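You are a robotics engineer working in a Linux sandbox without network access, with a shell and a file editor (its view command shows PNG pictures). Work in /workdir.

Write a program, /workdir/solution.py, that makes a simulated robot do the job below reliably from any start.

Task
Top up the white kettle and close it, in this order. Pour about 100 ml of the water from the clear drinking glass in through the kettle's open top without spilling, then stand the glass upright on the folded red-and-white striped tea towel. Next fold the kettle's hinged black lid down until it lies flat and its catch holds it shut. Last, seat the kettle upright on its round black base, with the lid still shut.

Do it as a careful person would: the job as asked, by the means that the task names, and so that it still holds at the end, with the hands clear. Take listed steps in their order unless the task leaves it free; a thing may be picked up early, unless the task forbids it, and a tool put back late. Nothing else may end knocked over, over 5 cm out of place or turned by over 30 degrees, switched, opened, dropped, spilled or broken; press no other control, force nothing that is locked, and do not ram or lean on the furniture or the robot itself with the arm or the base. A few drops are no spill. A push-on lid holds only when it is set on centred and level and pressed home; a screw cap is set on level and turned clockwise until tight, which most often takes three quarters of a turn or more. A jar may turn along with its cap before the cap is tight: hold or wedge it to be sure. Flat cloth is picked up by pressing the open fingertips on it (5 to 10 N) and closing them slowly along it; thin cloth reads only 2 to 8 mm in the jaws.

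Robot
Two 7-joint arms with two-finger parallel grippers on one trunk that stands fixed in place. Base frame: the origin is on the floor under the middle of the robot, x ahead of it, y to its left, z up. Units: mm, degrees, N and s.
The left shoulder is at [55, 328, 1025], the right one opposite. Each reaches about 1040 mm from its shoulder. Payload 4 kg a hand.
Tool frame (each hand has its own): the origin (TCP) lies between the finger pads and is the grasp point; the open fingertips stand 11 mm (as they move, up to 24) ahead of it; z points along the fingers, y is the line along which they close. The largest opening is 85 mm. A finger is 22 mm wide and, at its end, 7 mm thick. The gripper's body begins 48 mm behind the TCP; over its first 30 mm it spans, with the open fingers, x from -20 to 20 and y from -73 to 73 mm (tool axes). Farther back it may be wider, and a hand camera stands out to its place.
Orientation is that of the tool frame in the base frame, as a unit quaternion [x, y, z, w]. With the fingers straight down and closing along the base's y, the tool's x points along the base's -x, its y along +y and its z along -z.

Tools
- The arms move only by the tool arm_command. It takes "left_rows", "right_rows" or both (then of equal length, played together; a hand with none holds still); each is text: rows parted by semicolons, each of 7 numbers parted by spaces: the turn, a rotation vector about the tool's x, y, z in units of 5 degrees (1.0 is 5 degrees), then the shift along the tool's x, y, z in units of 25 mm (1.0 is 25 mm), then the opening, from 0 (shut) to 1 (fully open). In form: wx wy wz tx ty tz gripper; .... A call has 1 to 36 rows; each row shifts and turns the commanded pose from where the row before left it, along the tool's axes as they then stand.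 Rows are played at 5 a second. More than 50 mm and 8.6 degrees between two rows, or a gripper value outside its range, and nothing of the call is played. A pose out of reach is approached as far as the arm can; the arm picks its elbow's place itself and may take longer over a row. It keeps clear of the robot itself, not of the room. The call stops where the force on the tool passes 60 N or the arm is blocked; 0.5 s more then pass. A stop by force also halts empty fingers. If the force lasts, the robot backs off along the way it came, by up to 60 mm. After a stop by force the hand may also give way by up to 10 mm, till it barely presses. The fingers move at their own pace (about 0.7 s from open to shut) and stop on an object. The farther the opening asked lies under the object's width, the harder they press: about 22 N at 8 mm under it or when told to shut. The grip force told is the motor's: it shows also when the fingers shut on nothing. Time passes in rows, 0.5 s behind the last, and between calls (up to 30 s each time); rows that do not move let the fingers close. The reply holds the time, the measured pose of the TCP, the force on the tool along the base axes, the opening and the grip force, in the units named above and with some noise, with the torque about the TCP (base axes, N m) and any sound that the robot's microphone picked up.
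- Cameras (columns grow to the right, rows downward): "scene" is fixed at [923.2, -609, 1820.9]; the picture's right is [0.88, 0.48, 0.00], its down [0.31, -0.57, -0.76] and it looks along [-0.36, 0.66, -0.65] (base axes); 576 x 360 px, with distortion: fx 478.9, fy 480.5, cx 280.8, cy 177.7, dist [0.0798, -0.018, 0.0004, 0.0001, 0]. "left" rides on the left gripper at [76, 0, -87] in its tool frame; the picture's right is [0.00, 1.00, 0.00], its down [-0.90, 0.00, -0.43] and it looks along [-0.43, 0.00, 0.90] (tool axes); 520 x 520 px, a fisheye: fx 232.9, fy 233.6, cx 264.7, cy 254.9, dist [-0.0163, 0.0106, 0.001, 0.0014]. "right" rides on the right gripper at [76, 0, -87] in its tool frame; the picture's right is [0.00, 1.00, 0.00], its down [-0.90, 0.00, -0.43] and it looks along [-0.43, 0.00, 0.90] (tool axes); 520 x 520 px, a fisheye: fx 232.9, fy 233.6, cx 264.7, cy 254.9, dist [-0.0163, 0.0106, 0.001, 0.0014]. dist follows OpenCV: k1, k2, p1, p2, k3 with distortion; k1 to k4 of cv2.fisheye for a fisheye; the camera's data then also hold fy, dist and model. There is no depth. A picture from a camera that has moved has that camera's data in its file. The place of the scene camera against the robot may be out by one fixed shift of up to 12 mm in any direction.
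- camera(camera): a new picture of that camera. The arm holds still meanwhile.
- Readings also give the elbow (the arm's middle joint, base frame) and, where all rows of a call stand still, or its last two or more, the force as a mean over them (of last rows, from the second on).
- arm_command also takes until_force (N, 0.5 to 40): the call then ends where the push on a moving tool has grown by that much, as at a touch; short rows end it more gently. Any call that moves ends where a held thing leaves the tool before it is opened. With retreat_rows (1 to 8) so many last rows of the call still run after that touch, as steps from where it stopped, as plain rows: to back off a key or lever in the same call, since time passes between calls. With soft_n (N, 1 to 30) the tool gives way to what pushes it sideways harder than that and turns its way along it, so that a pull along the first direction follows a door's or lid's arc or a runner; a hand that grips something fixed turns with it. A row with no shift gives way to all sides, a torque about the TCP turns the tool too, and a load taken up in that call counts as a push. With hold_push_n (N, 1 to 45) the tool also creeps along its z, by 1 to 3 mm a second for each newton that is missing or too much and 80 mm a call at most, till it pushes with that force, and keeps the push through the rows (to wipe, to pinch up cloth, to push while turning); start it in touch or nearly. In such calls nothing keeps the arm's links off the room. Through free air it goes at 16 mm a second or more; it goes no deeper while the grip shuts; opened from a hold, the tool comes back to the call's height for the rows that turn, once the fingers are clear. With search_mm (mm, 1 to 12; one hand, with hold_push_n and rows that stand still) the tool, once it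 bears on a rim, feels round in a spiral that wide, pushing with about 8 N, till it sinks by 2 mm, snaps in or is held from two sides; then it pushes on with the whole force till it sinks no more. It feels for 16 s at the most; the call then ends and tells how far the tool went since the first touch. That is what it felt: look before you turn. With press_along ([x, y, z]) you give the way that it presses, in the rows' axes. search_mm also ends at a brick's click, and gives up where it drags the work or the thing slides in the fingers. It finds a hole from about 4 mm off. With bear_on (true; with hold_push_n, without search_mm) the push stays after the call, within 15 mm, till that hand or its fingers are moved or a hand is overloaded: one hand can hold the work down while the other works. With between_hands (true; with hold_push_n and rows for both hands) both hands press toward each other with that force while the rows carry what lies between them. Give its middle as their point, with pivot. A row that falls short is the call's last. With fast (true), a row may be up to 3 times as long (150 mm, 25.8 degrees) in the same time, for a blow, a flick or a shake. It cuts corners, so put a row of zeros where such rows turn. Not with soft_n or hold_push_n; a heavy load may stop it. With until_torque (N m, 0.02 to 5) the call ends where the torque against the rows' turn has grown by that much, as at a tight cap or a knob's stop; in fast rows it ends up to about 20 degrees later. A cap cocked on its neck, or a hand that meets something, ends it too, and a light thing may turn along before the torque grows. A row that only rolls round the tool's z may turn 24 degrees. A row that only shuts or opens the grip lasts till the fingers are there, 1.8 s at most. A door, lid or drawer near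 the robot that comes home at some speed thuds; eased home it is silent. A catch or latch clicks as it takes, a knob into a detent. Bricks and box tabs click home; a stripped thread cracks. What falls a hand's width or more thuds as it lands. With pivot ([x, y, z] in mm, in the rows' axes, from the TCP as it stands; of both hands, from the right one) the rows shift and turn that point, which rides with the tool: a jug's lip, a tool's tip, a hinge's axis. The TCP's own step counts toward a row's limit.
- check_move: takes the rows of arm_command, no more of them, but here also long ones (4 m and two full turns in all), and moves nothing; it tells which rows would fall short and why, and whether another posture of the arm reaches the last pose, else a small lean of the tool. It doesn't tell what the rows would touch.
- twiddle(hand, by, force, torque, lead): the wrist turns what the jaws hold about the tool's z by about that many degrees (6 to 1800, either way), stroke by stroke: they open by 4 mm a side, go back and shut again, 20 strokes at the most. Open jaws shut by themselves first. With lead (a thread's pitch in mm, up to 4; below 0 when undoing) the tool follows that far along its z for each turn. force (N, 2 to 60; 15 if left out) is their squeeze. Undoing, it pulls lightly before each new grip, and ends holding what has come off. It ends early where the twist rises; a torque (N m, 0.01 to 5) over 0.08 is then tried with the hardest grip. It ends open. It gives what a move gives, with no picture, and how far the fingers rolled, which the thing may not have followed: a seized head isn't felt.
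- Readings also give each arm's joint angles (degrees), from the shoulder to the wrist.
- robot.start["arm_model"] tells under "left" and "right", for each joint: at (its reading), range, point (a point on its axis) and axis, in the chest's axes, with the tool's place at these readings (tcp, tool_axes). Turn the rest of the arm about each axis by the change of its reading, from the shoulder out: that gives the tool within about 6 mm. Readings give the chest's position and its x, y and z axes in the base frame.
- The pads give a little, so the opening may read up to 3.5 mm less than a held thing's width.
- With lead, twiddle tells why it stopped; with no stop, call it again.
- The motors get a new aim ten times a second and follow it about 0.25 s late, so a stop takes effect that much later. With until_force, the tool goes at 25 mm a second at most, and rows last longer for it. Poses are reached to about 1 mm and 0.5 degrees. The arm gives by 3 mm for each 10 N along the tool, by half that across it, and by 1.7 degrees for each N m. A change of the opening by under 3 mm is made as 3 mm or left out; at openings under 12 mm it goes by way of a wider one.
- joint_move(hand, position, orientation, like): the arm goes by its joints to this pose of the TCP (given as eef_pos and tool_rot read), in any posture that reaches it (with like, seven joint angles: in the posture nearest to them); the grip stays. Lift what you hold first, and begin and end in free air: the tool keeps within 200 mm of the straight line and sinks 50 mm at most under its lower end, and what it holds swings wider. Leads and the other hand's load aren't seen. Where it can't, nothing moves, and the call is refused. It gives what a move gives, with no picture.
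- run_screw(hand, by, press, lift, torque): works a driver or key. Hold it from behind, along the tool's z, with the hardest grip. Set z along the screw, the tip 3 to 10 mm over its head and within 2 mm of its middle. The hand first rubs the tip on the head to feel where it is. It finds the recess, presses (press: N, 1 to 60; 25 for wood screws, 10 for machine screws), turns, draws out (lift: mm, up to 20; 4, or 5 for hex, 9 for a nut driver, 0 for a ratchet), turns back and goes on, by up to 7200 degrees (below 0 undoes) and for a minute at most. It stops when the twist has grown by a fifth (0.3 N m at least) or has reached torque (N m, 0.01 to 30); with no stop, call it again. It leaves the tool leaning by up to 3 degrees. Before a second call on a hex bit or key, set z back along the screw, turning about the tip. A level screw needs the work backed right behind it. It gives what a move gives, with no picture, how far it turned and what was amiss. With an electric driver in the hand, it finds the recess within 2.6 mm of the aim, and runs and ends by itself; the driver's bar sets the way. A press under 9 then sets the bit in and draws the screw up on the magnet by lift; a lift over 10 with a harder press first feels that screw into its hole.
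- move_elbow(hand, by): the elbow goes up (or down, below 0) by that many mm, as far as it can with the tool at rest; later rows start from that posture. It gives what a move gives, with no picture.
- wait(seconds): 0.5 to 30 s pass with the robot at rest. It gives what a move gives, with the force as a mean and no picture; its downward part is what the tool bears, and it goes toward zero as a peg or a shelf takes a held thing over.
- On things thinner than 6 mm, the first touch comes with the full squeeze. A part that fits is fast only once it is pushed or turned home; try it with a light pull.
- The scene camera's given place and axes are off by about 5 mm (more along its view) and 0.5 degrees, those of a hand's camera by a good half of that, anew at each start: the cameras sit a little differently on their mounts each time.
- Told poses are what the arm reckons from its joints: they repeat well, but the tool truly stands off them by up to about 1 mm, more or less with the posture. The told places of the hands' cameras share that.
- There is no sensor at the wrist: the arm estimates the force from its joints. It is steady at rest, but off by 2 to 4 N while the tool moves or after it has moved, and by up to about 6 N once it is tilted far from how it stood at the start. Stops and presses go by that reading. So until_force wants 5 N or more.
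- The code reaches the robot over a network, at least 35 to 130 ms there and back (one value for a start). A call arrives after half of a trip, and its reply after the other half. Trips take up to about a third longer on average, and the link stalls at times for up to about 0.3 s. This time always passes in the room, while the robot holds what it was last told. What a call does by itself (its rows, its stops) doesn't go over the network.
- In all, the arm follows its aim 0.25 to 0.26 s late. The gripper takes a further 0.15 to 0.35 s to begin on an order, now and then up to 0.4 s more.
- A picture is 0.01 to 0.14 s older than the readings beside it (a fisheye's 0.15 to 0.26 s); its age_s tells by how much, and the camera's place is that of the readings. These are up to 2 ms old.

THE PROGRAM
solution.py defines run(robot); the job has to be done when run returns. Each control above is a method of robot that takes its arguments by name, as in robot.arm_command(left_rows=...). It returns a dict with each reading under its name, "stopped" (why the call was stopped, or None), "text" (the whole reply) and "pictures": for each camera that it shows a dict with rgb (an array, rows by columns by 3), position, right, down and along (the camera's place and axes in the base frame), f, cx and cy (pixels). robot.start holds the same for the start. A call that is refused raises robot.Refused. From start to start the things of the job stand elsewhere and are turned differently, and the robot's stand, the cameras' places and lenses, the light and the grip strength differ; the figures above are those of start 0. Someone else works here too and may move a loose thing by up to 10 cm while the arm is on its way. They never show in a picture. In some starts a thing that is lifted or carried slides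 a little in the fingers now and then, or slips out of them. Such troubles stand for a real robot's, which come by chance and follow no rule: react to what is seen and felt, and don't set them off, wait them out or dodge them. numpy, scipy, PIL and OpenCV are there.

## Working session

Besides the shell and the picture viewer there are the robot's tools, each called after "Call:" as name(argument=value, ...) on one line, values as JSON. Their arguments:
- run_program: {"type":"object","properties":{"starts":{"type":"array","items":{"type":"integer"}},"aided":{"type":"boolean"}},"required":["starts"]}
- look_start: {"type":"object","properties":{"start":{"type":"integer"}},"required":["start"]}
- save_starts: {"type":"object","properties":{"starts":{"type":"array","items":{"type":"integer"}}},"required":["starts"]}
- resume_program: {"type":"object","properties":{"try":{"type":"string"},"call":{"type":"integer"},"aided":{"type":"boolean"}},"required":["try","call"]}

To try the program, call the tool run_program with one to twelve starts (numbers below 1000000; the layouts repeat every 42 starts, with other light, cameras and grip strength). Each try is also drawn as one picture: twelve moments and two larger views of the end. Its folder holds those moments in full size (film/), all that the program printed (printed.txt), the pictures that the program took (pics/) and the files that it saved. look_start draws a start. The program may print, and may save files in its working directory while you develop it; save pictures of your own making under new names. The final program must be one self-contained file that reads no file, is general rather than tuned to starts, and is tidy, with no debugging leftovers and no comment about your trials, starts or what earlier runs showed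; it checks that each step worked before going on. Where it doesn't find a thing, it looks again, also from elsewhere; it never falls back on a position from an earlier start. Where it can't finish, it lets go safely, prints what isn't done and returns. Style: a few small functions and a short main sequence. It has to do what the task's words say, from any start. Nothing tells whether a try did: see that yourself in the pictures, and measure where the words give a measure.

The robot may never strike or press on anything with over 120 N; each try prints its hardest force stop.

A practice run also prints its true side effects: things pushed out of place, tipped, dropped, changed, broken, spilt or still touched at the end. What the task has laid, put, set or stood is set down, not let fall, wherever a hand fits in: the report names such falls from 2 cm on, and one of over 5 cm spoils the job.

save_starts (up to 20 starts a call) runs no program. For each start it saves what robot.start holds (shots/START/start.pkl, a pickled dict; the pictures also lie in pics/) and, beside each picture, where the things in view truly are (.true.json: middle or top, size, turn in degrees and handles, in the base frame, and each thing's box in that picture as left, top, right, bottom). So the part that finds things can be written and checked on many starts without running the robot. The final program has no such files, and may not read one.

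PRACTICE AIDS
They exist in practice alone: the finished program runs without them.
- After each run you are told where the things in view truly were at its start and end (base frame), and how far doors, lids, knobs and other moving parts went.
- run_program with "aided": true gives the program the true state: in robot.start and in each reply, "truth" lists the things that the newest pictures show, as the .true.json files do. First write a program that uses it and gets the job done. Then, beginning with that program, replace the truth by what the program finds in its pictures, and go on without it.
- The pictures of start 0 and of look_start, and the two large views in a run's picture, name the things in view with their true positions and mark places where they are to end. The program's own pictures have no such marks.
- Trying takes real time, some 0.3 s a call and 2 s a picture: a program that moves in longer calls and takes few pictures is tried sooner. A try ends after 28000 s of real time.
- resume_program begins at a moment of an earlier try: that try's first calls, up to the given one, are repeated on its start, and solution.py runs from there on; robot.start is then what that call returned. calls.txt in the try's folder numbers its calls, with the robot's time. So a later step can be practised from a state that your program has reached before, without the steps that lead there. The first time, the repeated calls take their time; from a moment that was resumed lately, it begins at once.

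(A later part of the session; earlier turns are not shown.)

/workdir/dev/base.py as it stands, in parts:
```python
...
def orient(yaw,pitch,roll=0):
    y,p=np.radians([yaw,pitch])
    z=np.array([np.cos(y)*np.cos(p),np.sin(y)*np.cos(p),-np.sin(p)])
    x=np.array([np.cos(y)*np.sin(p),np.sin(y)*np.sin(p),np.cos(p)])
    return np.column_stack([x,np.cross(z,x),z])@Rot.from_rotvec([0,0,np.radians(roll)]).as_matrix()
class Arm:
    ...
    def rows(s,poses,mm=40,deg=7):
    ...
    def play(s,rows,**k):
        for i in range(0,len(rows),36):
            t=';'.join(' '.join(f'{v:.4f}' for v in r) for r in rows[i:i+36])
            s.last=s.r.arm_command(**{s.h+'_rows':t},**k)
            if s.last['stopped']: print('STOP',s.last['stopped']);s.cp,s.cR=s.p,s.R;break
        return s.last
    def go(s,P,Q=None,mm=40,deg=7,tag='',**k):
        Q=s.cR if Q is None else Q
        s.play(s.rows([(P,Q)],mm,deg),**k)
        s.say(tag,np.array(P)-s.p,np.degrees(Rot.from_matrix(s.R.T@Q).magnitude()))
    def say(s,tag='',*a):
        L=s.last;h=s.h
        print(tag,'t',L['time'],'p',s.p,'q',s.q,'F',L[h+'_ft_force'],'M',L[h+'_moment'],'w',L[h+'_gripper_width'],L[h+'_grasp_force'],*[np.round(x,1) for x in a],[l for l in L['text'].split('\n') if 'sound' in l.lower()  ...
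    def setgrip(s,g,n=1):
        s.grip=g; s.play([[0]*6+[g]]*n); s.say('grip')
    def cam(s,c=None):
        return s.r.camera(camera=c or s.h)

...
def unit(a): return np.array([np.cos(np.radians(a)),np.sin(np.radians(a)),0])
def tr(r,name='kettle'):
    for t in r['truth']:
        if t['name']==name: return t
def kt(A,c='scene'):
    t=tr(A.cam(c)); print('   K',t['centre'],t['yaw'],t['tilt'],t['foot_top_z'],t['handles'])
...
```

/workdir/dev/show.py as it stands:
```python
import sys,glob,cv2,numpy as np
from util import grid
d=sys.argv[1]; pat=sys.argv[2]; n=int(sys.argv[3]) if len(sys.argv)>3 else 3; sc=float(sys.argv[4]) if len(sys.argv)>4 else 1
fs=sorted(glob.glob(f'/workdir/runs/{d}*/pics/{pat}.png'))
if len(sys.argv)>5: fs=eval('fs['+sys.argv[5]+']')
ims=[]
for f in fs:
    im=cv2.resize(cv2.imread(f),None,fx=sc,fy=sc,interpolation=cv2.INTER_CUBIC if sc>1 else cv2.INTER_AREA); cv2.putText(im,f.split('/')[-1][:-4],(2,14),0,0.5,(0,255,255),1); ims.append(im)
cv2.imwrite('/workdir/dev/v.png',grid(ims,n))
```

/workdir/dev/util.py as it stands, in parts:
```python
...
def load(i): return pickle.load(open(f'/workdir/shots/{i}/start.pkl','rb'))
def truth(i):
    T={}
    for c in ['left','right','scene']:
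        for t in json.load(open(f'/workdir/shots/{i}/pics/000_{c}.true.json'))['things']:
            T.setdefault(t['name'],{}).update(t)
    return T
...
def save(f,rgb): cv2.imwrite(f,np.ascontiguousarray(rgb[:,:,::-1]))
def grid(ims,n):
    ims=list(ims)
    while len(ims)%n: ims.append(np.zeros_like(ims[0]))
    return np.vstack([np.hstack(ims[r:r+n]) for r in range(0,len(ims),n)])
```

View /workdir/dev/v.png

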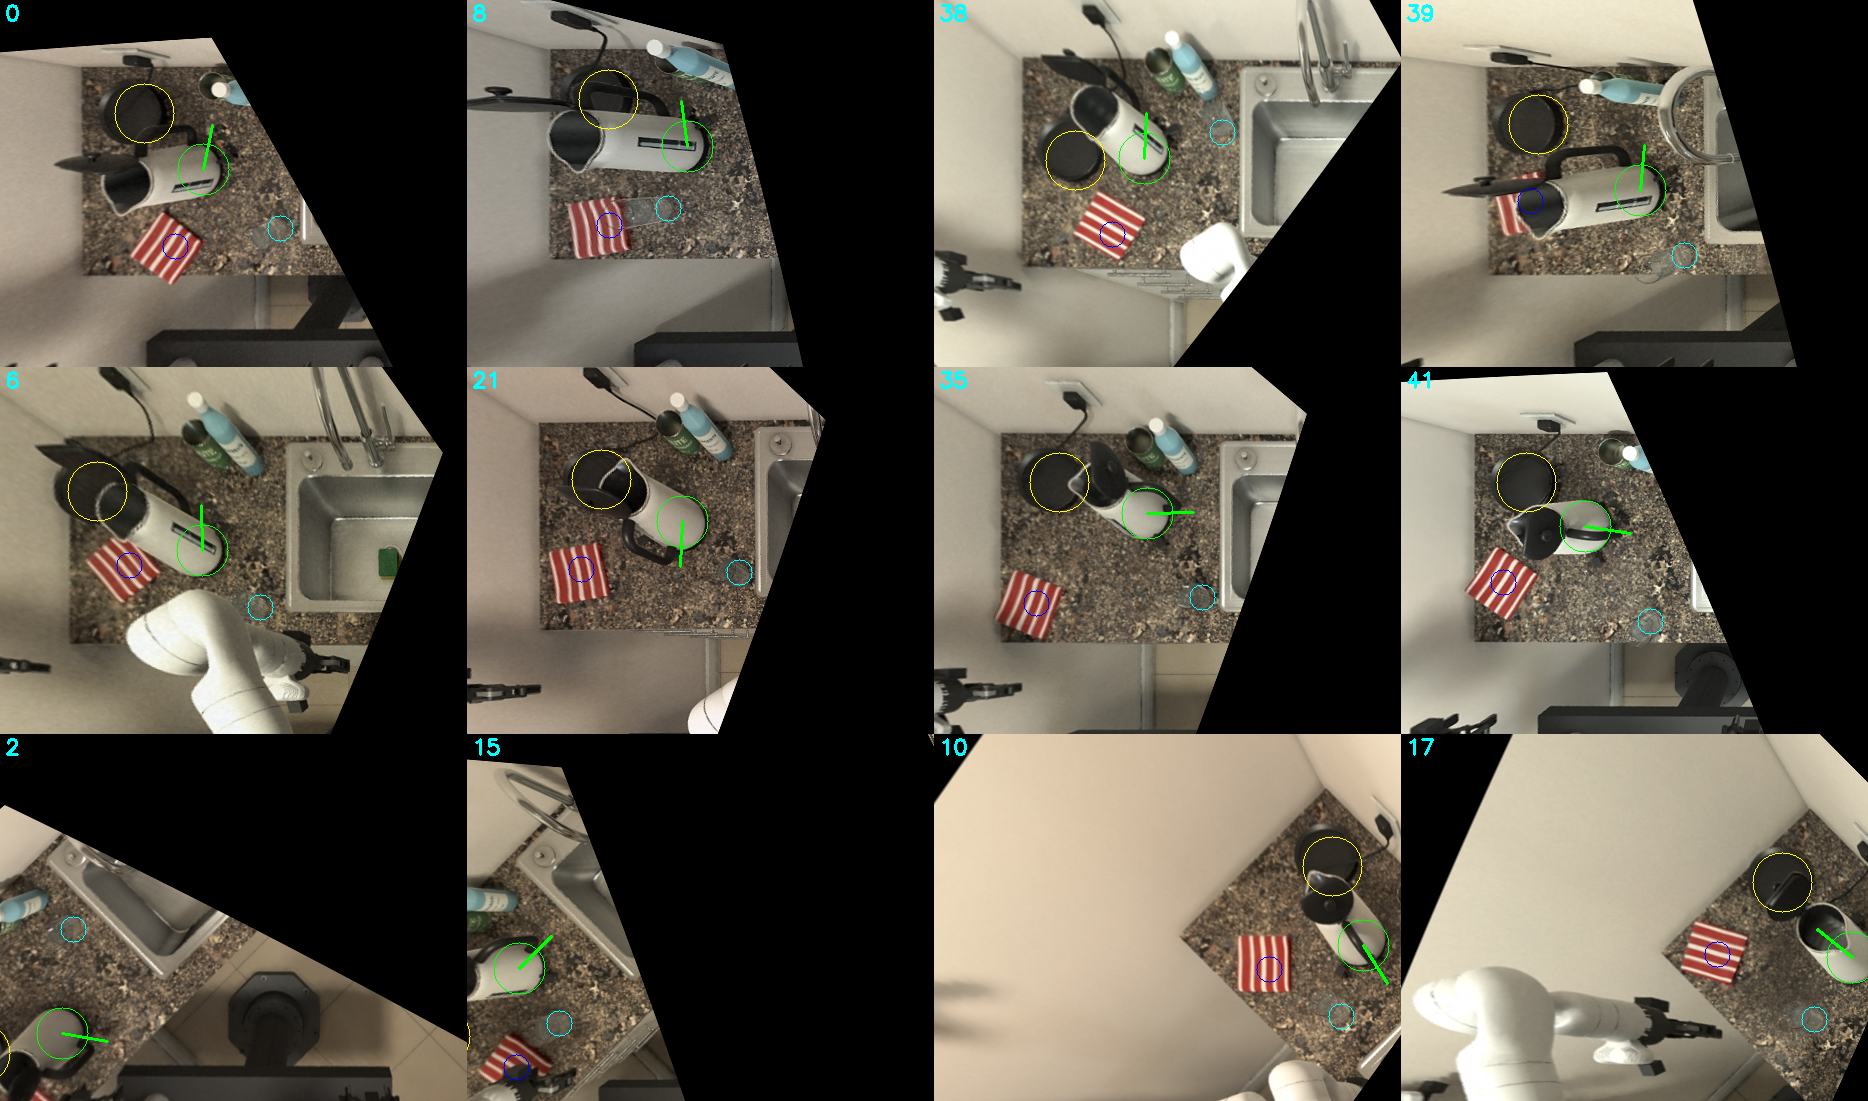

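```bash
cd /workdir/dev; cat > t2.py <<'E'
from util import *
np.set_printoptions(precision=0,suppress=True,linewidth=200)
for i in [2,15,22,10,17,26,36,29,44,57,52,59]:
    S=load(i); T=truth(i)
    k=T['kettle']; h=np.array([np.cos(np.radians(k['yaw'])),np.sin(np.radians(k['yaw']))]); c=np.array(k['centre'][:2])-33*h
    print(i,'K',c,k['yaw'],'G',T['drinking glass']['centre'][:2],'T',T['folded tea towel']['centre'][:2],'B',T['kettle base']['top'][:2])
    print('    L',np.array(S['left_eef_pos']),np.array(S['left_joint angles']),'R',np.array(S['right_eef_pos']),np.array(S['right_joint angles']), np.array(S['chest position']))
E
python t2.py; python - <<'E'
import sys; sys.path.insert(0,'/workdir/dev')
from util import *
save('/workdir/dev/v.png',grid([load(i)['pictures']['scene']['rgb'] for i in [2,15,22,10,17,26,36,29,8]],3))
E
```

```text
2 K [401. 562.] -100.0 G [715.0, 531.0] T [156.0, 651.0] B [343.0, 811.0]
    L [ 374.  335. 1129.] [-109.  -20.  -78.   90.  -20.   94. -150.] R [ 373. -336. 1129.] [-109.  -21.  -77.   90.  -21.   95. -149.] [   0.   -0. 1025.]
15 K [597. 593.] -45.0 G [432.0, 472.0] T [300.0, 601.0] B [392.0, 832.0]
    L [ 374.  336. 1130.] [-108.  -18.  -80.   90.  -18.   93. -153.] R [ 498. -336. 1130.] [  38.   24.   64.   72.  -22.   96. -158.] [   0.    0. 1025.]
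22 K [586. 577.] 105.0 G [535.0, 380.0] T [339.0, 456.0] B [480.0, 868.0]
    L [ 373.  335. 1129.] [ -68.   29. -105.   90.   28.   98.  145.] R [ 499. -335. 1130.] [  38.   24.   64.   72.  -22.   96. -159.] [  -0.    0. 1025.]
10 K [ 666. -537.] -147.0 G [453.0, -473.0] T [593.0, -257.0] B [903.0, -444.0]
    L [ 364.  258. 1286.] [ 70. -22.  26.  83.  23.  91. 143.] R [ 164. -656. 1129.] [-100.    5.  -30.   86.    3.   89. -110.] [   0.   -0. 1025.]
17 K [ 628. -605.] 51.0 G [445.0, -489.0] T [640.0, -199.0] B [856.0, -394.0]
    L [169. 328. 983.] [  0. -29.   0. 138.   0.  69.  -0.] R [ 374. -335. 1129.] [-75.  15. -93.  90.  16.  91. 162.] [   0.    0. 1025.]
26 K [ 663. -568.] -148.0 G [455.0, -486.0] T [544.0, -330.0] B [868.0, -479.0]
    L [168. 329. 983.] [  0. -29.  -0. 138.   0.  69.   0.] R [ 374. -335. 1129.] [-110.  -22.  -77.   90.  -21.   95. -148.] [   0.   -0. 1025.]
36 K [ 631. -572.] -147.0 G [387.0, -359.0] T [574.0, -286.0] B [868.0, -479.0]
    L [169. 329. 984.] [  0. -29.   0. 138.   0.  69.   0.] R [ 374. -335. 1129.] [-110.  -22.  -77.   90.  -21.   95. -148.] [   0.   -0. 1025.]
29 K [900. 141.] -102.0 G [777.0, -70.0] T [662.0, 445.0] B [921.0, 383.0]
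    L [ 499.  335. 1130.] [  36.   23.   59.   72.  -19.   95. -161.] R [ 374. -335. 1129.] [104. -28.  70.  93.  26.  96. 147.] [  -0.    0. 1025.]
44 K [401. 562.] -100.0 G [715.0, 531.0] T [156.0, 651.0] B [343.0, 811.0]
    L [ 374.  336. 1130.] [-108.  -18.  -80.   90.  -18.   93. -153.] R [ 498. -335. 1129.] [  38.   24.   64.   72.  -22.   96. -159.] [  -0.    0. 1025.]
57 K [597. 593.] -45.0 G [432.0, 472.0] T [300.0, 601.0] B [392.0, 832.0]
    L [ 374.  335. 1130.] [-108.  -18.  -80.   90.  -18.   93. -152.] R [ 498. -336. 1129.] [  38.   24.   64.   72.  -22.   96. -159.] [  -0.    0. 1025.]
52 K [ 666. -537.] -147.0 G [453.0, -473.0] T [593.0, -257.0] B [903.0, -444.0]
    L [ 364.  258. 1286.] [ 61. -21.  23.  83.  19.  89. 147.] R [ 374. -335. 1129.] [ -63.   36. -111.   90.   34.  102.  136.] [  -0.    0. 1025.]
59 K [ 628. -605.] 51.0 G [445.0, -489.0] T [640.0, -199.0] B [856.0, -394.0]
    L [169. 328. 983.] [  0. -29.   0. 138.   0.  69.   0.] R [ 499. -336. 1129.] [  23.   19.   37.   72.  -11.   93. -169.] [  -0.   -0. 1025.]
```

View /workdir/dev/v.png

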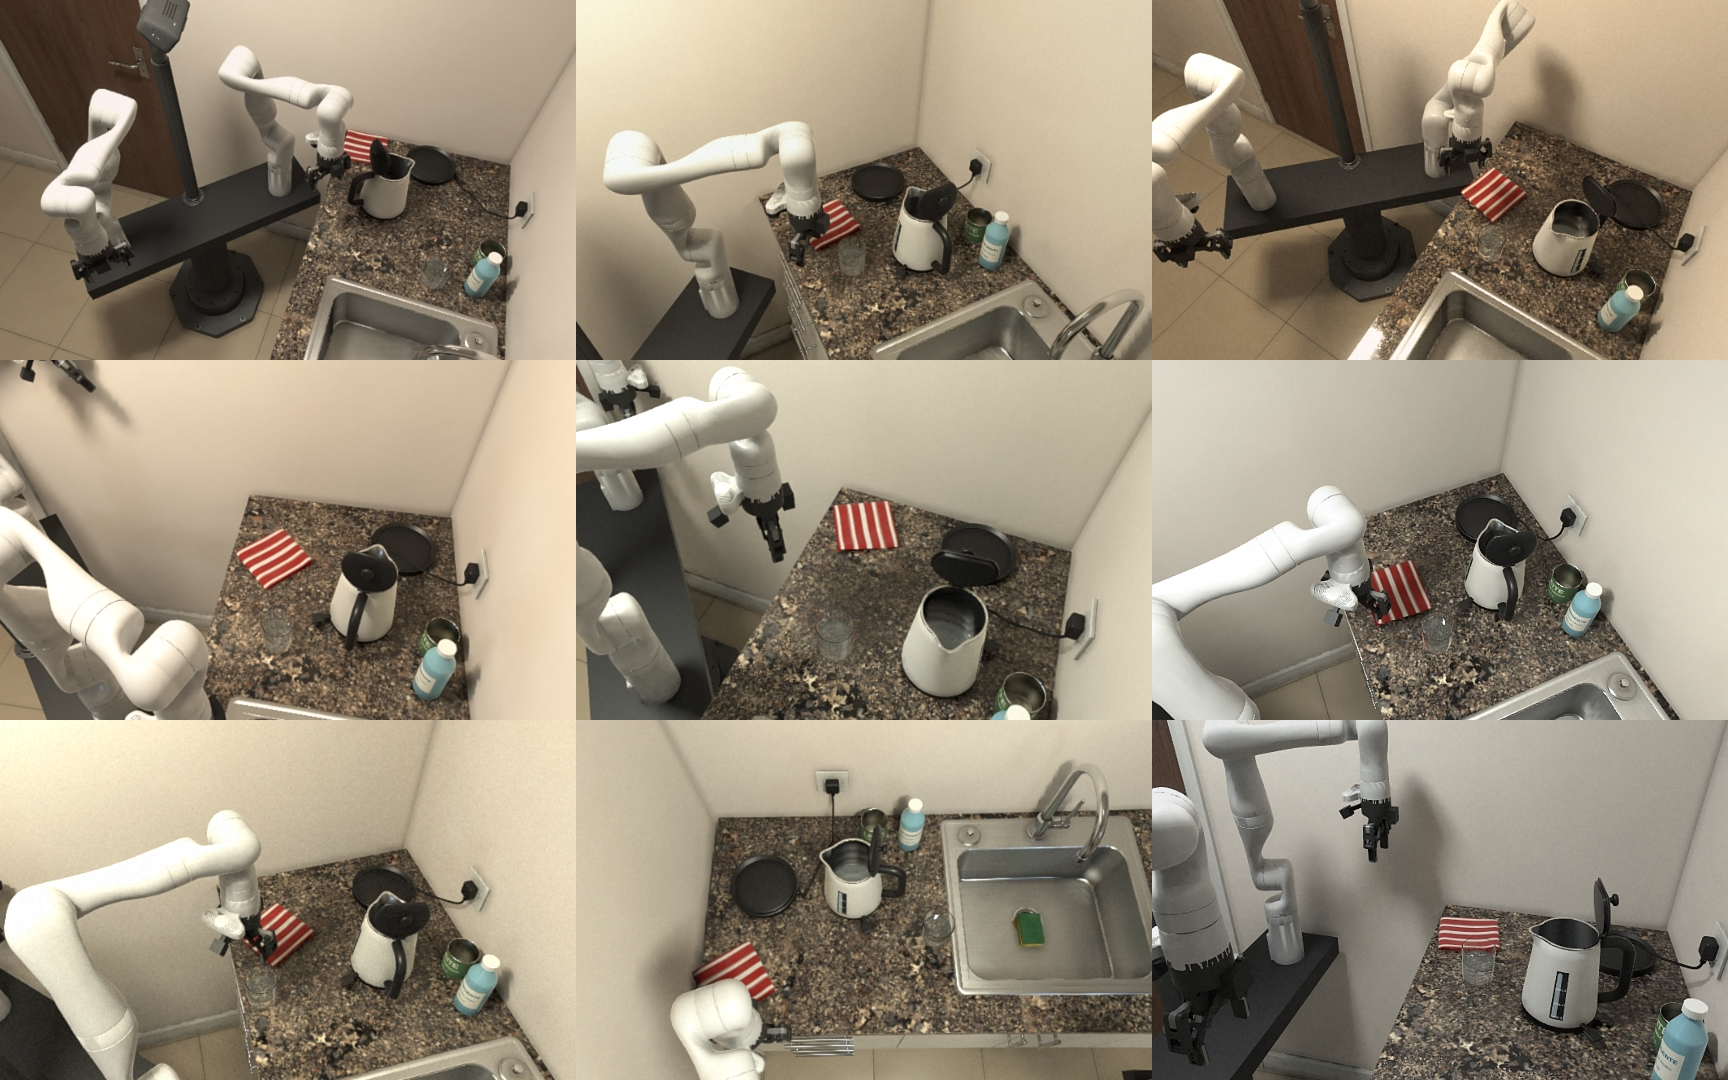

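```bash
cd /workdir; head -c 1500 runs/010_start16/calls.txt; grep -n "" runs/010_start16/printed.txt | cut -c1-330 | head -12
cat > dev/e7.py <<'E'
def run(robot):
    A=Arm(robot,'left')
    T={t['name']:t for t in robot.start['truth']}
    yaw=T['kettle']['yaw']; h=unit(yaw)
    c=np.array(T['kettle']['centre'][:2]+[910.])-33*h
    def jm(P,Q,like):
        A.last=robot.joint_move(hand='left',position=list(map(float,P)),orientation=list(Rot.from_matrix(Q).as_quat()),like=like); A.cp,A.cR=np.array(P,float),Q; A.say('jm',A.last['left_elbow'],A.p-P)
    jm([500,200,1250],orient(-15,55),[15,0,0,90,0,50,0]); print(A.last['text'])
    A.cam()
    def pose(y,up=0):
        Q=orient(y,50); return c+61*unit(y-90)+5*unit(y)+(184+up)*Z,Q
    A.grip=0.4
    A.go(*pose(-45,70),tag='over'); A.cam()
    A.go(*pose(-45),mm=10,tag='in'); A.cam()
    A.setgrip(0); kt(A)
    for y0 in (-45,-15,15):
        A.play(A.rows([pose(y) for y in range(y0+3,y0+31,3)],deg=3.1)); A.say('turn',A.last['left_elbow']); kt(A)
    A.cam()
    A.setgrip(0.4); A.go(*pose(45,70),mm=15); kt(A)
    print(robot.check_move(left_rows='0 0 0 0 0 -2 1;0 0 0 0 0 20 1;0 -9 0 0 0 0 1'))
    r=robot.arm_command(left_rows=';'.join(['0 0 0 0 0 -1.5 1']*2+['1.5 0 0 0 0 0 1']*14)); print(r['text'])
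E
cat dev/base.py dev/e7.py > solution.py
```

```text
1 3.2 s arm_command
2 6.3 s arm_command
3 6.4 s check_move
4 9.3 s arm_command
5 9.5 s camera
6 11.8 s arm_command
7 11.9 s camera
8 13.8 s arm_command
9 13.9 s camera
10 15.7 s arm_command
11 15.8 s camera
12 17.5 s arm_command
13 17.6 s camera
14 20.6 s arm_command
15 20.8 s camera
16 25.1 s arm_command
17 25.2 s camera
18 28.6 s arm_command
19 28.7 s camera
20 30.0 s arm_command
21 30.1 s camera
22 31.2 s arm_command
23 32.8 s wait
24 33.0 s camera
25 34.0 s arm_command
26 34.1 s camera
27 35.4 s arm_command
28 37.0 s wait
29 37.2 s camera
30 38.6 s arm_command
31 38.7 s camera
32 40.1 s arm_command
33 41.8 s wait
34 41.9 s camera
35 42.0 s camera
36 43.9 s arm_command
37 44.0 s camera
38 45.0 s arm_command
39 46.7 s wait
40 46.8 s camera
41 48.1 s arm_command
42 48.2 s camera
43 48.4 s camera
44 49.4 s arm_command
45 51.1 s wait
46 51.2 s camera
47 52.5 s arm_command
48 52.6 s camera
49 56.5 s arm_command
50 56.6 s camera
51 60.8 s arm_command
52 63.5 s arm_command
53 63.6 s camera
54 66.6 s arm_command
55 68.2 s wait
56 69.5 s arm_command
57 71.0 s arm_command
58 71.2 s camera
1:{'stopped': None, 'text': 'every row is in reach', 'every row is in reach': '', 'truth': [{'name': 'drinking glass', 'centre': [595.0, 43.0, 956.0], 'size': [79.0, 79.0, 92.0], 'yaw': -58.0, 'tilt': 0, 'foot_top_z': [910.0, 1002.0]}, {'name': 'kettle', 'centre': [865.0, 145.0, 1008.0], 'size': [219.0, 156.0, 196.0], 'yaw': -98
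2: t 9.3 p [ 490.7   97.5 1116.4] q [-126.6    5.6 -151.9  128.3   17.4   -3.5  -13.8] F [-1.6, -1.1, 0.9] M [0.08, -0.04, 0.27] w 85.1 0.1 [0.3 0.8 0.2] 0.1 []
3: t 11.8 p [ 510.3   88.  1018.4] q [-112.4  -29.6 -120.5  145.1   24.8  -62.8  -32.4] F [-0.6, 0.7, 2.4] M [0.07, 0.27, 0.13] w 85.1 0.1 [  6.2  -3.3 -29.6] 3.4 []
4: t 13.8 p [586.1  47.6 990. ] q [-117.1  -41.1 -125.7  131.7   22.   -60.4  -40.1] F [-1.9, -0.5, 1.4] M [0.12, 0.08, 0.43] w 85.1 0.0 [  7.2  -3.7 -24.5] 3.4 []
5:grip t 15.7 p [585.9  47.2 990.1] q [-117.   -41.1 -125.7  131.7   22.   -60.3  -40.1] F [-1.9, -0.1, 1.9] M [0.12, 0.16, 0.41] w 77.5 24.8 []
6: t 17.5 p [ 587.4   46.3 1030.5] q [-114.   -34.  -123.   129.3   26.4  -51.9  -40.9] F [-1.3, -0.3, -2.4] M [0.1, 0.04, 0.29] w 77.5 24.2 [  5.9  -2.4 -25. ] 3.3 []
7: t 20.6 p [ 599.7   40.6 1238.5] q [-119.2   -5.  -140.6  106.    77.4   -7.3  -78.3] F [-0.2, 0.7, -1.5] M [0.03, 0.25, 0.1] w 77.5 24.7 [ -6.4   3.3 -23. ] 3.5 []
8: t 25.1 p [ 880.4  234.  1191.9] q [-153.7  -38.5 -136.7   72.3   84.1  -23.7 -102.7] F [0.3, -1.0, -1.5] M [0.17, 0.22, 0.4] w 77.5 24.5 [ -4.5   2.4 -12.4] 3.3 []
9:33 t 30.0 p [ 881.6  247.5 1187.4] q [-146.3  -41.8 -128.2   74.4   74.3  -16.3  -67.4] F [-0.5, 0.0, -3.9] M [-0.15, -0.2, 0.24] w 77.5 24.1 []
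10:36 t 32.8 p [ 882.   247.6 1187.9] q [-145.5  -42.3 -126.7   74.5   73.   -16.4  -64.2] F [0.4, 0.6, -2.2] M [-0.12, 0.2, 0.15] w 77.5 24.5 []
11:39 t 34.0 p [ 881.7  248.2 1186.8] q [-144.3  -43.1 -124.9   74.8   71.6  -16.1  -61. ] F [0.6, -0.1, -1.9] M [-0.1, 0.27, 0.34] w 77.5 24.5 []
12:42 t 37.0 p [ 881.9  247.9 1187.6] q [-143.   -44.2 -122.5   75.    68.6  -16.3  -57.3] F [-0.7, 0.3, -1.1] M [-0.1, 0.28, 0.2] w 77.5 24.1 []
```

Call:
run_program(starts=[0], aided=true)

```text
start 0: the program ran to its end; ended at 28 s after 20 calls; force stops 0; side effects: none; picture: runs/011_start0/film.png
truly, at the start (base frame, mm): drinking glass middle [615.0, -91.0, 956.0], turned 109.0 degrees; kettle middle [823.0, 133.0, 1008.0], turned -12.0 degrees; folded tea towel middle [562.0, 224.0, 918.0], turned 54.0 degrees; kettle lid middle [844.0, 129.0, 1166.0], turned to 81.8 degrees (shut 0.0, open 82.0); kettle base top [959.0, 317.0, 927.0], turned -64.0 degrees
truly, at the end (base frame, mm): drinking glass middle [615.0, -91.0, 956.0], turned 109.0 degrees; kettle middle [811.0, 166.0, 1008.0], turned 58.0 degrees; folded tea towel middle [562.0, 224.0, 918.0], turned 54.0 degrees; kettle lid middle [822.0, 185.0, 1166.0], turned to 82.0 degrees (shut 0.0, open 82.0); kettle base top [959.0, 317.0, 927.0], turned -64.0 degrees; kettle switch middle [905.0, 136.0, 932.0], turned to 0.0 degrees (shut 0.0, open 14.0); washing-up liquid cap middle [1008.0, -69.0, 1091.0], turned -90.0 degrees; bottle of washing-up liquid middle [1008.0, -69.0, 1002.0], turned -90.0 degrees; kettle base plug middle [1088.0, 140.0, 1080.0], turned -90.0 degrees; empty condensed milk tin middle [1030.0, 30.0, 951.0], turned -180.0 degrees; kettle base cord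 middle [1002.0, 268.0, 970.0]; kettle base middle [959.0, 317.0, 921.0], turned 26.0 degrees; top kitchen unit drawer middle [725.0, 199.0, 787.0], slid to 0.0 (shut 0.0, open 475.0)
truly, parts that move: kettle lid turns from 0 (shut) to 82 (open) degrees: 81.8 at the start, 81.8 to 82 on the way, 82 at the end; kettle switch turns from 0 (shut) to 14 (open) degrees: 0 at the start, 0 to 0 on the way, 0 at the end; top kitchen unit drawer slides from 0 (shut) to 475 (open) mm: 0 at the start, 0 to 0 on the way, 0 at the end
, 'size': [20.0, 20.0], 'yaw': -64.0}, {'name': 'kettle switch', 'centre': [905.0, 136.0, 932.0], 'handles': [[910.0, 136.0, 936.0]], 'moves': 'turns', 'axis': [0.03, 1.0, 0.0], 'pivot': [866.0, 137.0, 932.0], 'now': 0.0, 'shut_open': [0.0, 14.0]}, {'name': 'washing-up liquid cap', 'centre': [1008.0, -69.0, 1091.0], 'size': [35.0, 35.0, 16.0], 'yaw': -90.0, 'tilt': 0, 'foot_top_z': [1083.0, 1098.0]}, {'name': 'kettle base plug', 'centre': [1088.0, 140.0, 1080.0], 'size': [36.0, 40.0, 43.0], 'yaw': -90.0, 'tilt': 90, 'foot_top_z': [1060.0, 1100.0]}, {'name': 'empty condensed milk tin', 'centre': [1030.0, 30.0, 951.0], 'size': [74.0, 73.0, 82.0], 'yaw': -180.0, 'tilt': 0, 'foot_top_z': [910.0, 992.0]}, {'name': 'bottle of washing-up liquid', 'centre': [1008.0, -69.0, 1002.0], 'size': [62.0, 62.0, 185.0], 'yaw': -90.0, 'tilt': 0, 'foot_top_z': [910.0, 1095.0]}, {'name': 'kettle base cord', 'centre': [1002.0, 268.0, 970.0], 'corners': [[1076.0, 140.0, 1050.0], [1076.0, 140.0, 1050.0], [923.0, 403.0, 918.0], [917.0, 400.0, 918.0]], 'top_z': 1050.0}, {'name': 'kettle base', 'centre': [959.0, 317.0, 921.0], 'size': [179.0, 179.0, 23.0], 'yaw': 26.0, 'tilt': 0, 'foot_top_z': [910.0, 933.0]}, {'name': 'top kitchen unit drawer', 'centre': [725.0, 199.0, 787.0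], 'handles': [[480.0, 199.0, 805.0]], 'moves': 'slides', 'axis': [-1.0, 0.0, 0.0], 'now': 0.0, 'shut_open': [0.0, 475.0]}, {'name': 'plug', 'centre': [1022.0, -243.0, 926.0], 'size': [68.0, 68.0, 27.0], 'yaw': -90.0, 'tilt': 0, 'foot_top_z': [912.0, 939.0], 'handles': [[1022.0, -243.0, 935.0]]}], 'pictures': {}}
time: 27.8
left_eef_pos: [774.0, 67.2, 1156.4]
left_tool_rot: [0.912, 0.217, 0.339, -0.075]
left_ft_force: [2.3, 1.2, -0.7]
left_moment: [0.43, 0.48, 0.07]
left_gripper_width: 85.2
left_grasp_force: 0.1
left_joint angles: [34.5, 58.8, 52.5, 1.9, -17.6, 94.8, -48.8]
left_elbow: [363.1, 131.1, 1238.0]
left hand out of reach, approached as far as the arm can: row 3 (row 3: joint 4 at its end (1 is at the shoulder); short by 1.0 mm and 8.0 degrees)
right_eef_pos: [373.4, -334.9, 1129.2]
right_tool_rot: [-0.001, 1.0, -0.001, 0.0]
right_ft_force: [-0.1, 0.0, -2.7]
right_moment: [-0.39, 0.29, -0.31]
right_gripper_width: 85.2
right_grasp_force: 0.1
right_joint angles: [104.3, -27.6, 70.1, 92.9, 26.1, 96.5, 146.7]
right_elbow: [116.0, -510.9, 1400.2]
left joints allow a turn about the tool's z of: [220.0, -130.0]
chest position: [0.1, -0.1, 1024.8]
chest axes: [[1.0, 0.0, 0.0], [0.0, 1.0, 0.0], [0.0, 0.0, 1.0]]
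```

```bash
cd /workdir; cut -c1-300 runs/011_start0/printed.txt | head -42; cd dev; python show.py 011 '*_left' 4 0.8 1:5
```

```text
jm t 8.1 p [ 499.9  200.1 1249.7] q [11.1 -3.4 -5.4 82.5  0.6 66.2 -1.7] F [-0.8, 0.7, 0.1] M [0.55, 0.3, 0.01] w 85.2 0.1 [  36.1  340.  1445.2] [-0.1  0.1 -0.3] []
time: 8.1
left_eef_pos: [499.9, 200.1, 1249.7]
left_tool_rot: [0.946, -0.124, 0.295, 0.04]
left_ft_force: [-0.8, 0.7, 0.1]
left_moment: [0.55, 0.3, 0.01]
left_gripper_width: 85.2
left_grasp_force: 0.1
left_joint angles: [11.1, -3.4, -5.4, 82.5, 0.6, 66.2, -1.7]
left_elbow: [36.1, 340.0, 1445.2]
right_eef_pos: [373.4, -334.9, 1129.2]
right_tool_rot: [-0.001, 1.0, -0.001, 0.0]
right_ft_force: [1.2, 0.4, -2.5]
right_moment: [-0.36, 0.27, -0.15]
right_gripper_width: 85.2
right_grasp_force: 0.1
right_joint angles: [104.3, -27.6, 70.1, 92.9, 26.0, 96.5, 146.7]
right_elbow: [116.0, -510.9, 1400.2]
chest position: [0.1, -0.1, 1024.8]
chest axes: [[1.0, 0.0, 0.0], [0.0, 1.0, 0.0], [0.0, 0.0, 1.0]]
over t 11.2 p [ 750.8   93.9 1165. ] q [  6.9  36.2  -6.8  47.2 -19.2  63.7  37.4] F [0.9, -0.5, -1.6] M [0.4, 0.22, 0.06] w 34.5 0.0 [ 0.3 -0.7 -1. ] 0.2 []
in t 14.1 p [ 751.7   92.7 1094.2] q [  5.6  36.5  -8.7  59.8 -20.6  51.6  42.4] F [-0.9, -0.7, -0.3] M [0.37, 0.01, 0.28] w 34.5 0.1 [-0.6  0.5 -0.2] 0.3 []
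grip t 15.7 p [ 752.3   93.9 1094.1] q [  5.4  36.7  -8.7  59.5 -20.8  52.1  42.1] F [3.2, 2.9, -0.8] M [0.12, 0.65, 0.1] w 8.8 21.8 []
   K [821.0, 128.0, 1008.0] -13.0 0 [910.0, 1106.0] [[912.0, 107.0, 1023.0]]
turn t 18.5 p [ 778.9   79.2 1094.3] q [26.7 36.9 13.5 58.8 -8.8 45.7 -0.3] F [-1.4, 0.7, -1.1] M [-0.39, 0.25, -0.05] w 8.8 22.1 [ 288.9  221.  1360.8] []
   K [822.0, 142.0, 1008.0] 17.0 0 [910.0, 1106.0] [[911.0, 170.0, 1023.0]]
turn t 21.2 p [ 809.2   80.8 1094.8] q [ 36.6  50.5  31.7  34.7  -1.9  65.6 -37.2] F [-2.6, -2.5, 0.4] M [-0.04, 0.73, 0.3] w 8.8 22.2 [ 326.2  140.  1290.1] []
   K [815.0, 157.0, 1008.0] 46.0 0 [910.0, 1106.0] [[880.0, 224.0, 1023.0]]
turn t 23.1 p [ 820.6   90.8 1095. ] q [ 30.2  63.7  46.6   2.3 -14.7  88.9 -49. ] F [1.6, 1.9, 0.4] M [-0.26, 0.55, 0.12] w 8.8 22.2 [ 392.   146.1 1206.9] []
   K [811.0, 166.0, 1008.0] 58.0 0 [910.0, 1106.0] [[860.0, 246.0, 1023.0]]
grip t 24.6 p [ 820.    87.7 1093.9] q [ 30.7  64.1  47.1   2.2 -14.1  88.9 -49.2] F [-0.3, -0.7, 0.7] M [0.42, 0.18, 0.16] w 34.5 0.1 []
 t 25.7 p [ 818.7   88.2 1100.1] q [ 30.5  63.9  47.1   1.4 -14.2  89.5 -49. ] F [-0.1, -1.1, -0.3] M [0.39, 0.14, 0.03] w 34.5 0.1 [18.7 12.1 63.9] 18.2 []
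   K [811.0, 166.0, 1008.0] 58.0 0 [910.0, 1106.0] [[860.0, 246.0, 1023.0]]
{'stopped': None, 'text': 'left hand would fall short: row 2, 3 (row 2: joint 4 at its end (1 is at the shoulder); short by 370.0 mm and 0.0 degrees; no clear posture reaches the last pose from here)', 'left hand would fall short': 'row 2, 3 (row 2: joint 4 at its end (1 is at the shoulder); short b
time: 27.8
left_eef_pos: [774.0, 67.2, 1156.4]
left_tool_rot: [0.912, 0.217, 0.339, -0.075]
left_ft_force: [2.3, 1.2, -0.7]
left_moment: [0.43, 0.48, 0.07]
left_gripper_width: 85.2
left_grasp_force: 0.1
left_joint angles: [34.5, 58.8, 52.5, 1.9, -17.6, 94.8, -48.8]
```

View /workdir/dev/v.png

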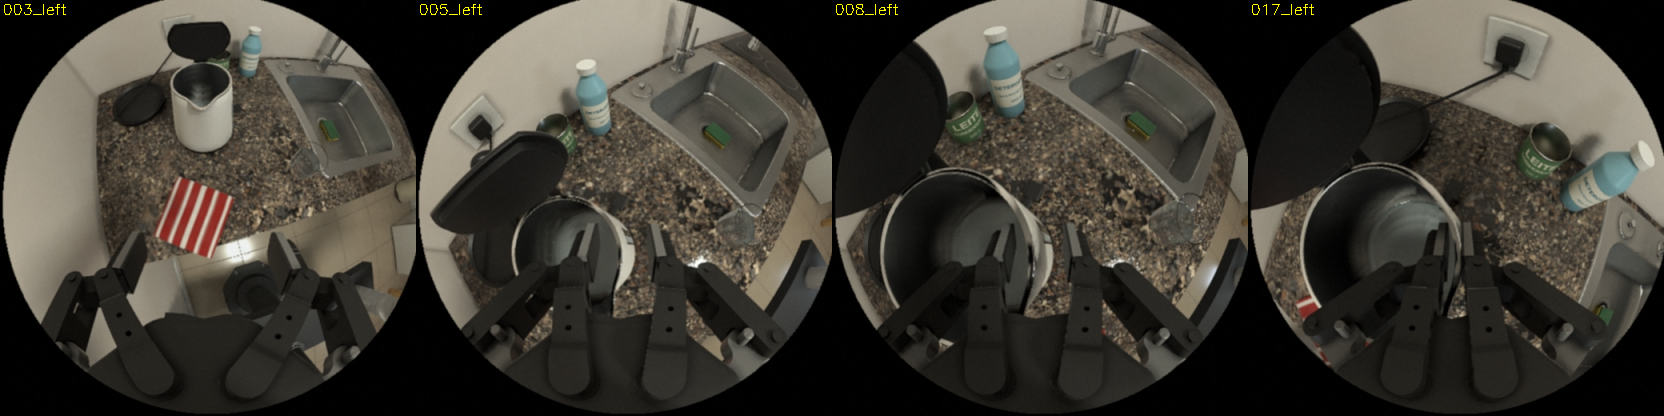

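```bash
cd /workdir
cat > dev/e8.py <<'E'
def run(robot):
    A=Arm(robot,'left')
    T={t['name']:t for t in robot.start['truth']}
    yaw=T['kettle']['yaw']; h=unit(yaw)
    c=np.array(T['kettle']['centre'][:2]+[910.])-33*h
    b=np.array(T['kettle base']['top'][:2]+[910.]); print(c,yaw,b,T['drinking glass']['centre'])
    def jm(P,Q,like):
        A.last=robot.joint_move(hand='left',position=list(map(float,P)),orientation=list(Rot.from_matrix(Q).as_quat()),like=like); A.cp,A.cR=np.array(P,float),Q; A.say('jm',A.last['left_elbow'],A.p-P)
    jm([560,250,1250],orient(0,15),[0,20,0,100,0,-30,0])
    A.go(b+[-130,0,130],orient(0,30)); A.cam()
    side=1 if yaw<0 else -1
    g=np.radians(50); w=64.3
    def hook(c,yaw):
        Q=orient(yaw+90*side,10,50*side); return c+125.5*unit(yaw)+128*Z+5*Q[:,2],Q
    tcp,Q=hook(c,yaw); z=Q[:,2]; print(Q[:,0],h)
    A.go(tcp-90*z+130*Z,Q)
    A.go(tcp-60*z-14*Z,Q); A.cam()
    A.go(tcp-14*Z,Q,mm=10)
    A.setgrip(w/85)
    A.go(tcp,Q,mm=4,tag='lift'); kt(A)
    A.go(tcp+10*Z,Q,mm=4,tag='lift'); kt(A)
    A.go(tcp+38*Z,Q,mm=5,tag='lift'); kt(A); A.cam()
    t=tr(A.cam('scene')); y2=t['yaw']; c2=np.array(t['centre'][:2]+[910.])-33*unit(y2); off=c2-c; print('off',off)
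    for d in ([0,0,0],[3,0,0],[6,0,0],[9,0,0],[0,12,0]):
        P=tcp+b-c-off+d
        A.go(P+38*Z,Q,mm=15,tag='over'); kt(A)
        A.go(P+0*Z,Q,mm=4,tag='down'); r=A.cam('scene'); t=tr(r); c2=np.array(t['centre'][:2]+[910.])-33*unit(t['yaw'])
        bb=tr(r,'kettle base'); print('   ==',d,c2-b,t['tilt'],t['foot_top_z'],bb)
        A.go(P+38*Z,Q,mm=5,tag='up')
    A.go(P+0*Z,Q,mm=4,tag='down'); A.setgrip(1); A.go(P-70*z,mm=10); kt(A); A.cam()
E
cat dev/base.py dev/e8.py > solution.py
```

```text
(no output)
```

Call:
run_program(starts=[3], aided=true)

```text
start 3: the program ran to its end; ended at 71 s after 46 calls; force stops 0; side effects: kettle base cord was pushed out of place; picture: runs/012_start3/film.png
truly, at the start (base frame, mm): drinking glass middle [616.0, -38.0, 956.0], turned 75.0 degrees; kettle middle [870.0, 63.0, 1008.0], turned -98.0 degrees; folded tea towel middle [626.0, 202.0, 918.0], turned 30.0 degrees; kettle lid middle [868.0, 41.0, 1166.0], turned to 81.8 degrees (shut 0.0, open 82.0); kettle base top [897.0, 303.0, 927.0], turned 85.0 degrees
truly, at the end (base frame, mm): drinking glass middle [616.0, -38.0, 956.0], turned 75.0 degrees; kettle middle [866.0, 275.0, 1008.0], turned -94.0 degrees; folded tea towel middle [626.0, 202.0, 918.0], turned 30.0 degrees; kettle lid middle [865.0, 253.0, 1166.0], turned to 81.9 degrees (shut 0.0, open 82.0); kettle switch middle [768.0, 258.0, 932.0], turned to 0.0 degrees (shut 0.0, open 14.0); kettle base cord middle [1010.0, 211.0, 973.0]; kettle base plug middle [1088.0, 140.0, 1080.0], turned -90.0 degrees; top kitchen unit drawer middle [725.0, 199.0, 787.0], slid to 0.0 (shut 0.0, open 475.0); empty condensed milk tin middle [1030.0, 30.0, 951.0], turned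 -180.0 degrees; kettle base middle [1010.0, 404.0, 921.0], turned -179.0 degrees; washing-up liquid cap middle [1008.0, -69.0, 1091.0], turned -90.0 degrees; bottle of washing-up liquid middle [1008.0, -69.0, 1002.0], turned -90.0 degrees; second kitchen unit drawer middle [725.0, 199.0, 642.0], slid to 0.0 (shut 0.0, open 475.0)
truly, parts that move: kettle lid turns from 0 (shut) to 82 (open) degrees: 81.8 at the start, 81.7 to 82 on the way, 81.9 at the end; kettle switch turns from 0 (shut) to 14 (open) degrees: 0 at the start, 0 to 0 on the way, 0 at the end; top kitchen unit drawer slides from 0 (shut) to 475 (open) mm: 0 at the start, 0 to 0 on the way, 0 at the end; second kitchen unit drawer slides from 0 (shut) to 475 (open) mm: 0 at the start, 0 to 0 on the way, 0 at the end; tap spout turns from 0 (shut) to 60 (open) degrees: 0 at the start, 0 to 0 on the way, 0 at the end
90.6  172.4 1040. ] q [-138.3  -64.6 -114.5   84.1   21.2  -39.9  -21.4] F [-0.2, -5.6, 0.1] M [-0.02, 0.24, 0.41] w 64.3 0.7 [-0.6  7.6 -2.9] 0.6 []
   == [6, 0, 0] [ 2.2 -6.   0. ] 9 [904.0, 1138.0] {'name': 'kettle base', 'top': [973.0, 410.0, 927.0], 'size': [20.0, 20.0], 'yaw': 120.0}
up t 50.7 p [ 891.8  179.  1068.6] q [-139.5  -60.2 -116.1   83.    27.1  -37.7  -25.1] F [2.3, -0.8, -14.4] M [-1.5, 0.06, 0.13] w 63.9 0.0 [-1.8  1.   6.5] 2.4 []
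over t 51.5 p [ 894.6  178.1 1068.1] q [-139.8  -60.4 -116.3   82.3   27.2  -37.5  -25.3] F [3.5, -0.2, -14.0] M [-1.5, 0.11, 0.07] w 63.9 0.1 [-1.6  1.9  7. ] 2.5 []
   K [900.0, 269.0, 1040.0] -92.0 2 [937.0, 1143.0] [[898.0, 175.0, 1052.0]]
down t 54.4 p [ 894.   172.3 1040.1] q [-138.5  -65.  -114.3   83.3   21.5  -39.7  -22.1] F [0.1, -6.0, -0.1] M [0.02, 0.22, 0.4] w 64.3 0.5 [-1.   7.7 -3. ] 0.7 []
   == [9, 0, 0] [ 0.4 -7.   0. ] 9 [903.0, 1138.0] {'name': 'kettle base', 'top': [973.0, 410.0, 927.0], 'size': [20.0, 20.0], 'yaw': 120.0}
up t 56.8 p [ 895.6  178.2 1068.1] q [-140.1  -60.3 -116.8   82.1   27.   -37.2  -24.7] F [3.0, -0.2, -13.1] M [-1.49, 0.29, 0.03] w 63.9 0.0 [-2.6  1.8  7. ] 2.3 []
over t 57.7 p [ 886.   189.7 1068.2] q [-140.1  -59.7 -116.1   84.9   26.8  -39.9  -23.9] F [1.5, -1.5, -13.4] M [-1.39, 0.08, 0.23] w 63.9 0.0 [-2.   2.3  6.9] 2.4 []
   K [888.0, 280.0, 1039.0] -87.0 2 [937.0, 1142.0] [[892.0, 186.0, 1053.0]]
down t 60.5 p [ 886.   190.2 1037.7] q [-139.1  -64.2 -114.4   85.8   21.7  -41.4  -20.9] F [1.9, -2.8, -2.2] M [0.07, -0.16, 0.4] w 64.3 0.1 [-2.   1.8 -0.6] 0.3 []
   == [0, 12, 0] [-13.3  14.4   0. ] 13 [894.0, 1141.0] {'name': 'kettle base', 'centre': [990.0, 408.0, 922.0], 'size': [179.0, 179.0, 23.0], 'yaw': -163.0, 'tilt': 0, 'foot_top_z': [910.0, 933.0]}
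up t 62.9 p [ 886.6  189.6 1072.3] q [-139.4  -60.1 -114.8   84.5   27.   -39.   -23.5] F [-0.4, 0.2, -9.4] M [-0.28, -0.27, 0.18] w 63.6 0.1 [-2.6  2.4  2.8] 0.4 []
down t 65.6 p [ 885.5  184.5 1043.8] q [-138.1  -64.  -113.6   85.5   22.2  -40.3  -21.2] F [-1.5, -2.7, 2.9] M [0.56, 0.17, 0.42] w 64.3 1.0 [-1.5  7.5 -6.7] 1.1 []
grip t 67.8 p [ 885.9  184.8 1041.5] q [-138.   -64.3 -113.5   85.5   21.7  -39.9  -21.2] F [2.2, 1.1, -6.2] M [-0.28, 0.21, 0.13] w 84.3 0.0 []
 t 70.8 p [ 818.4  199.9 1047.2] q [-133.1  -60.1 -110.7  100.3   21.6  -49.3  -18.3] F [1.3, -0.2, -1.0] M [-0.04, -0.12, 0.06] w 85.3 0.1 [-2.7  1.7  2.1] 0.2 []
   K [866.0, 275.0, 1008.0] -94.0 0 [910.0, 1106.0] [[859.0, 182.0, 1023.0]]
```

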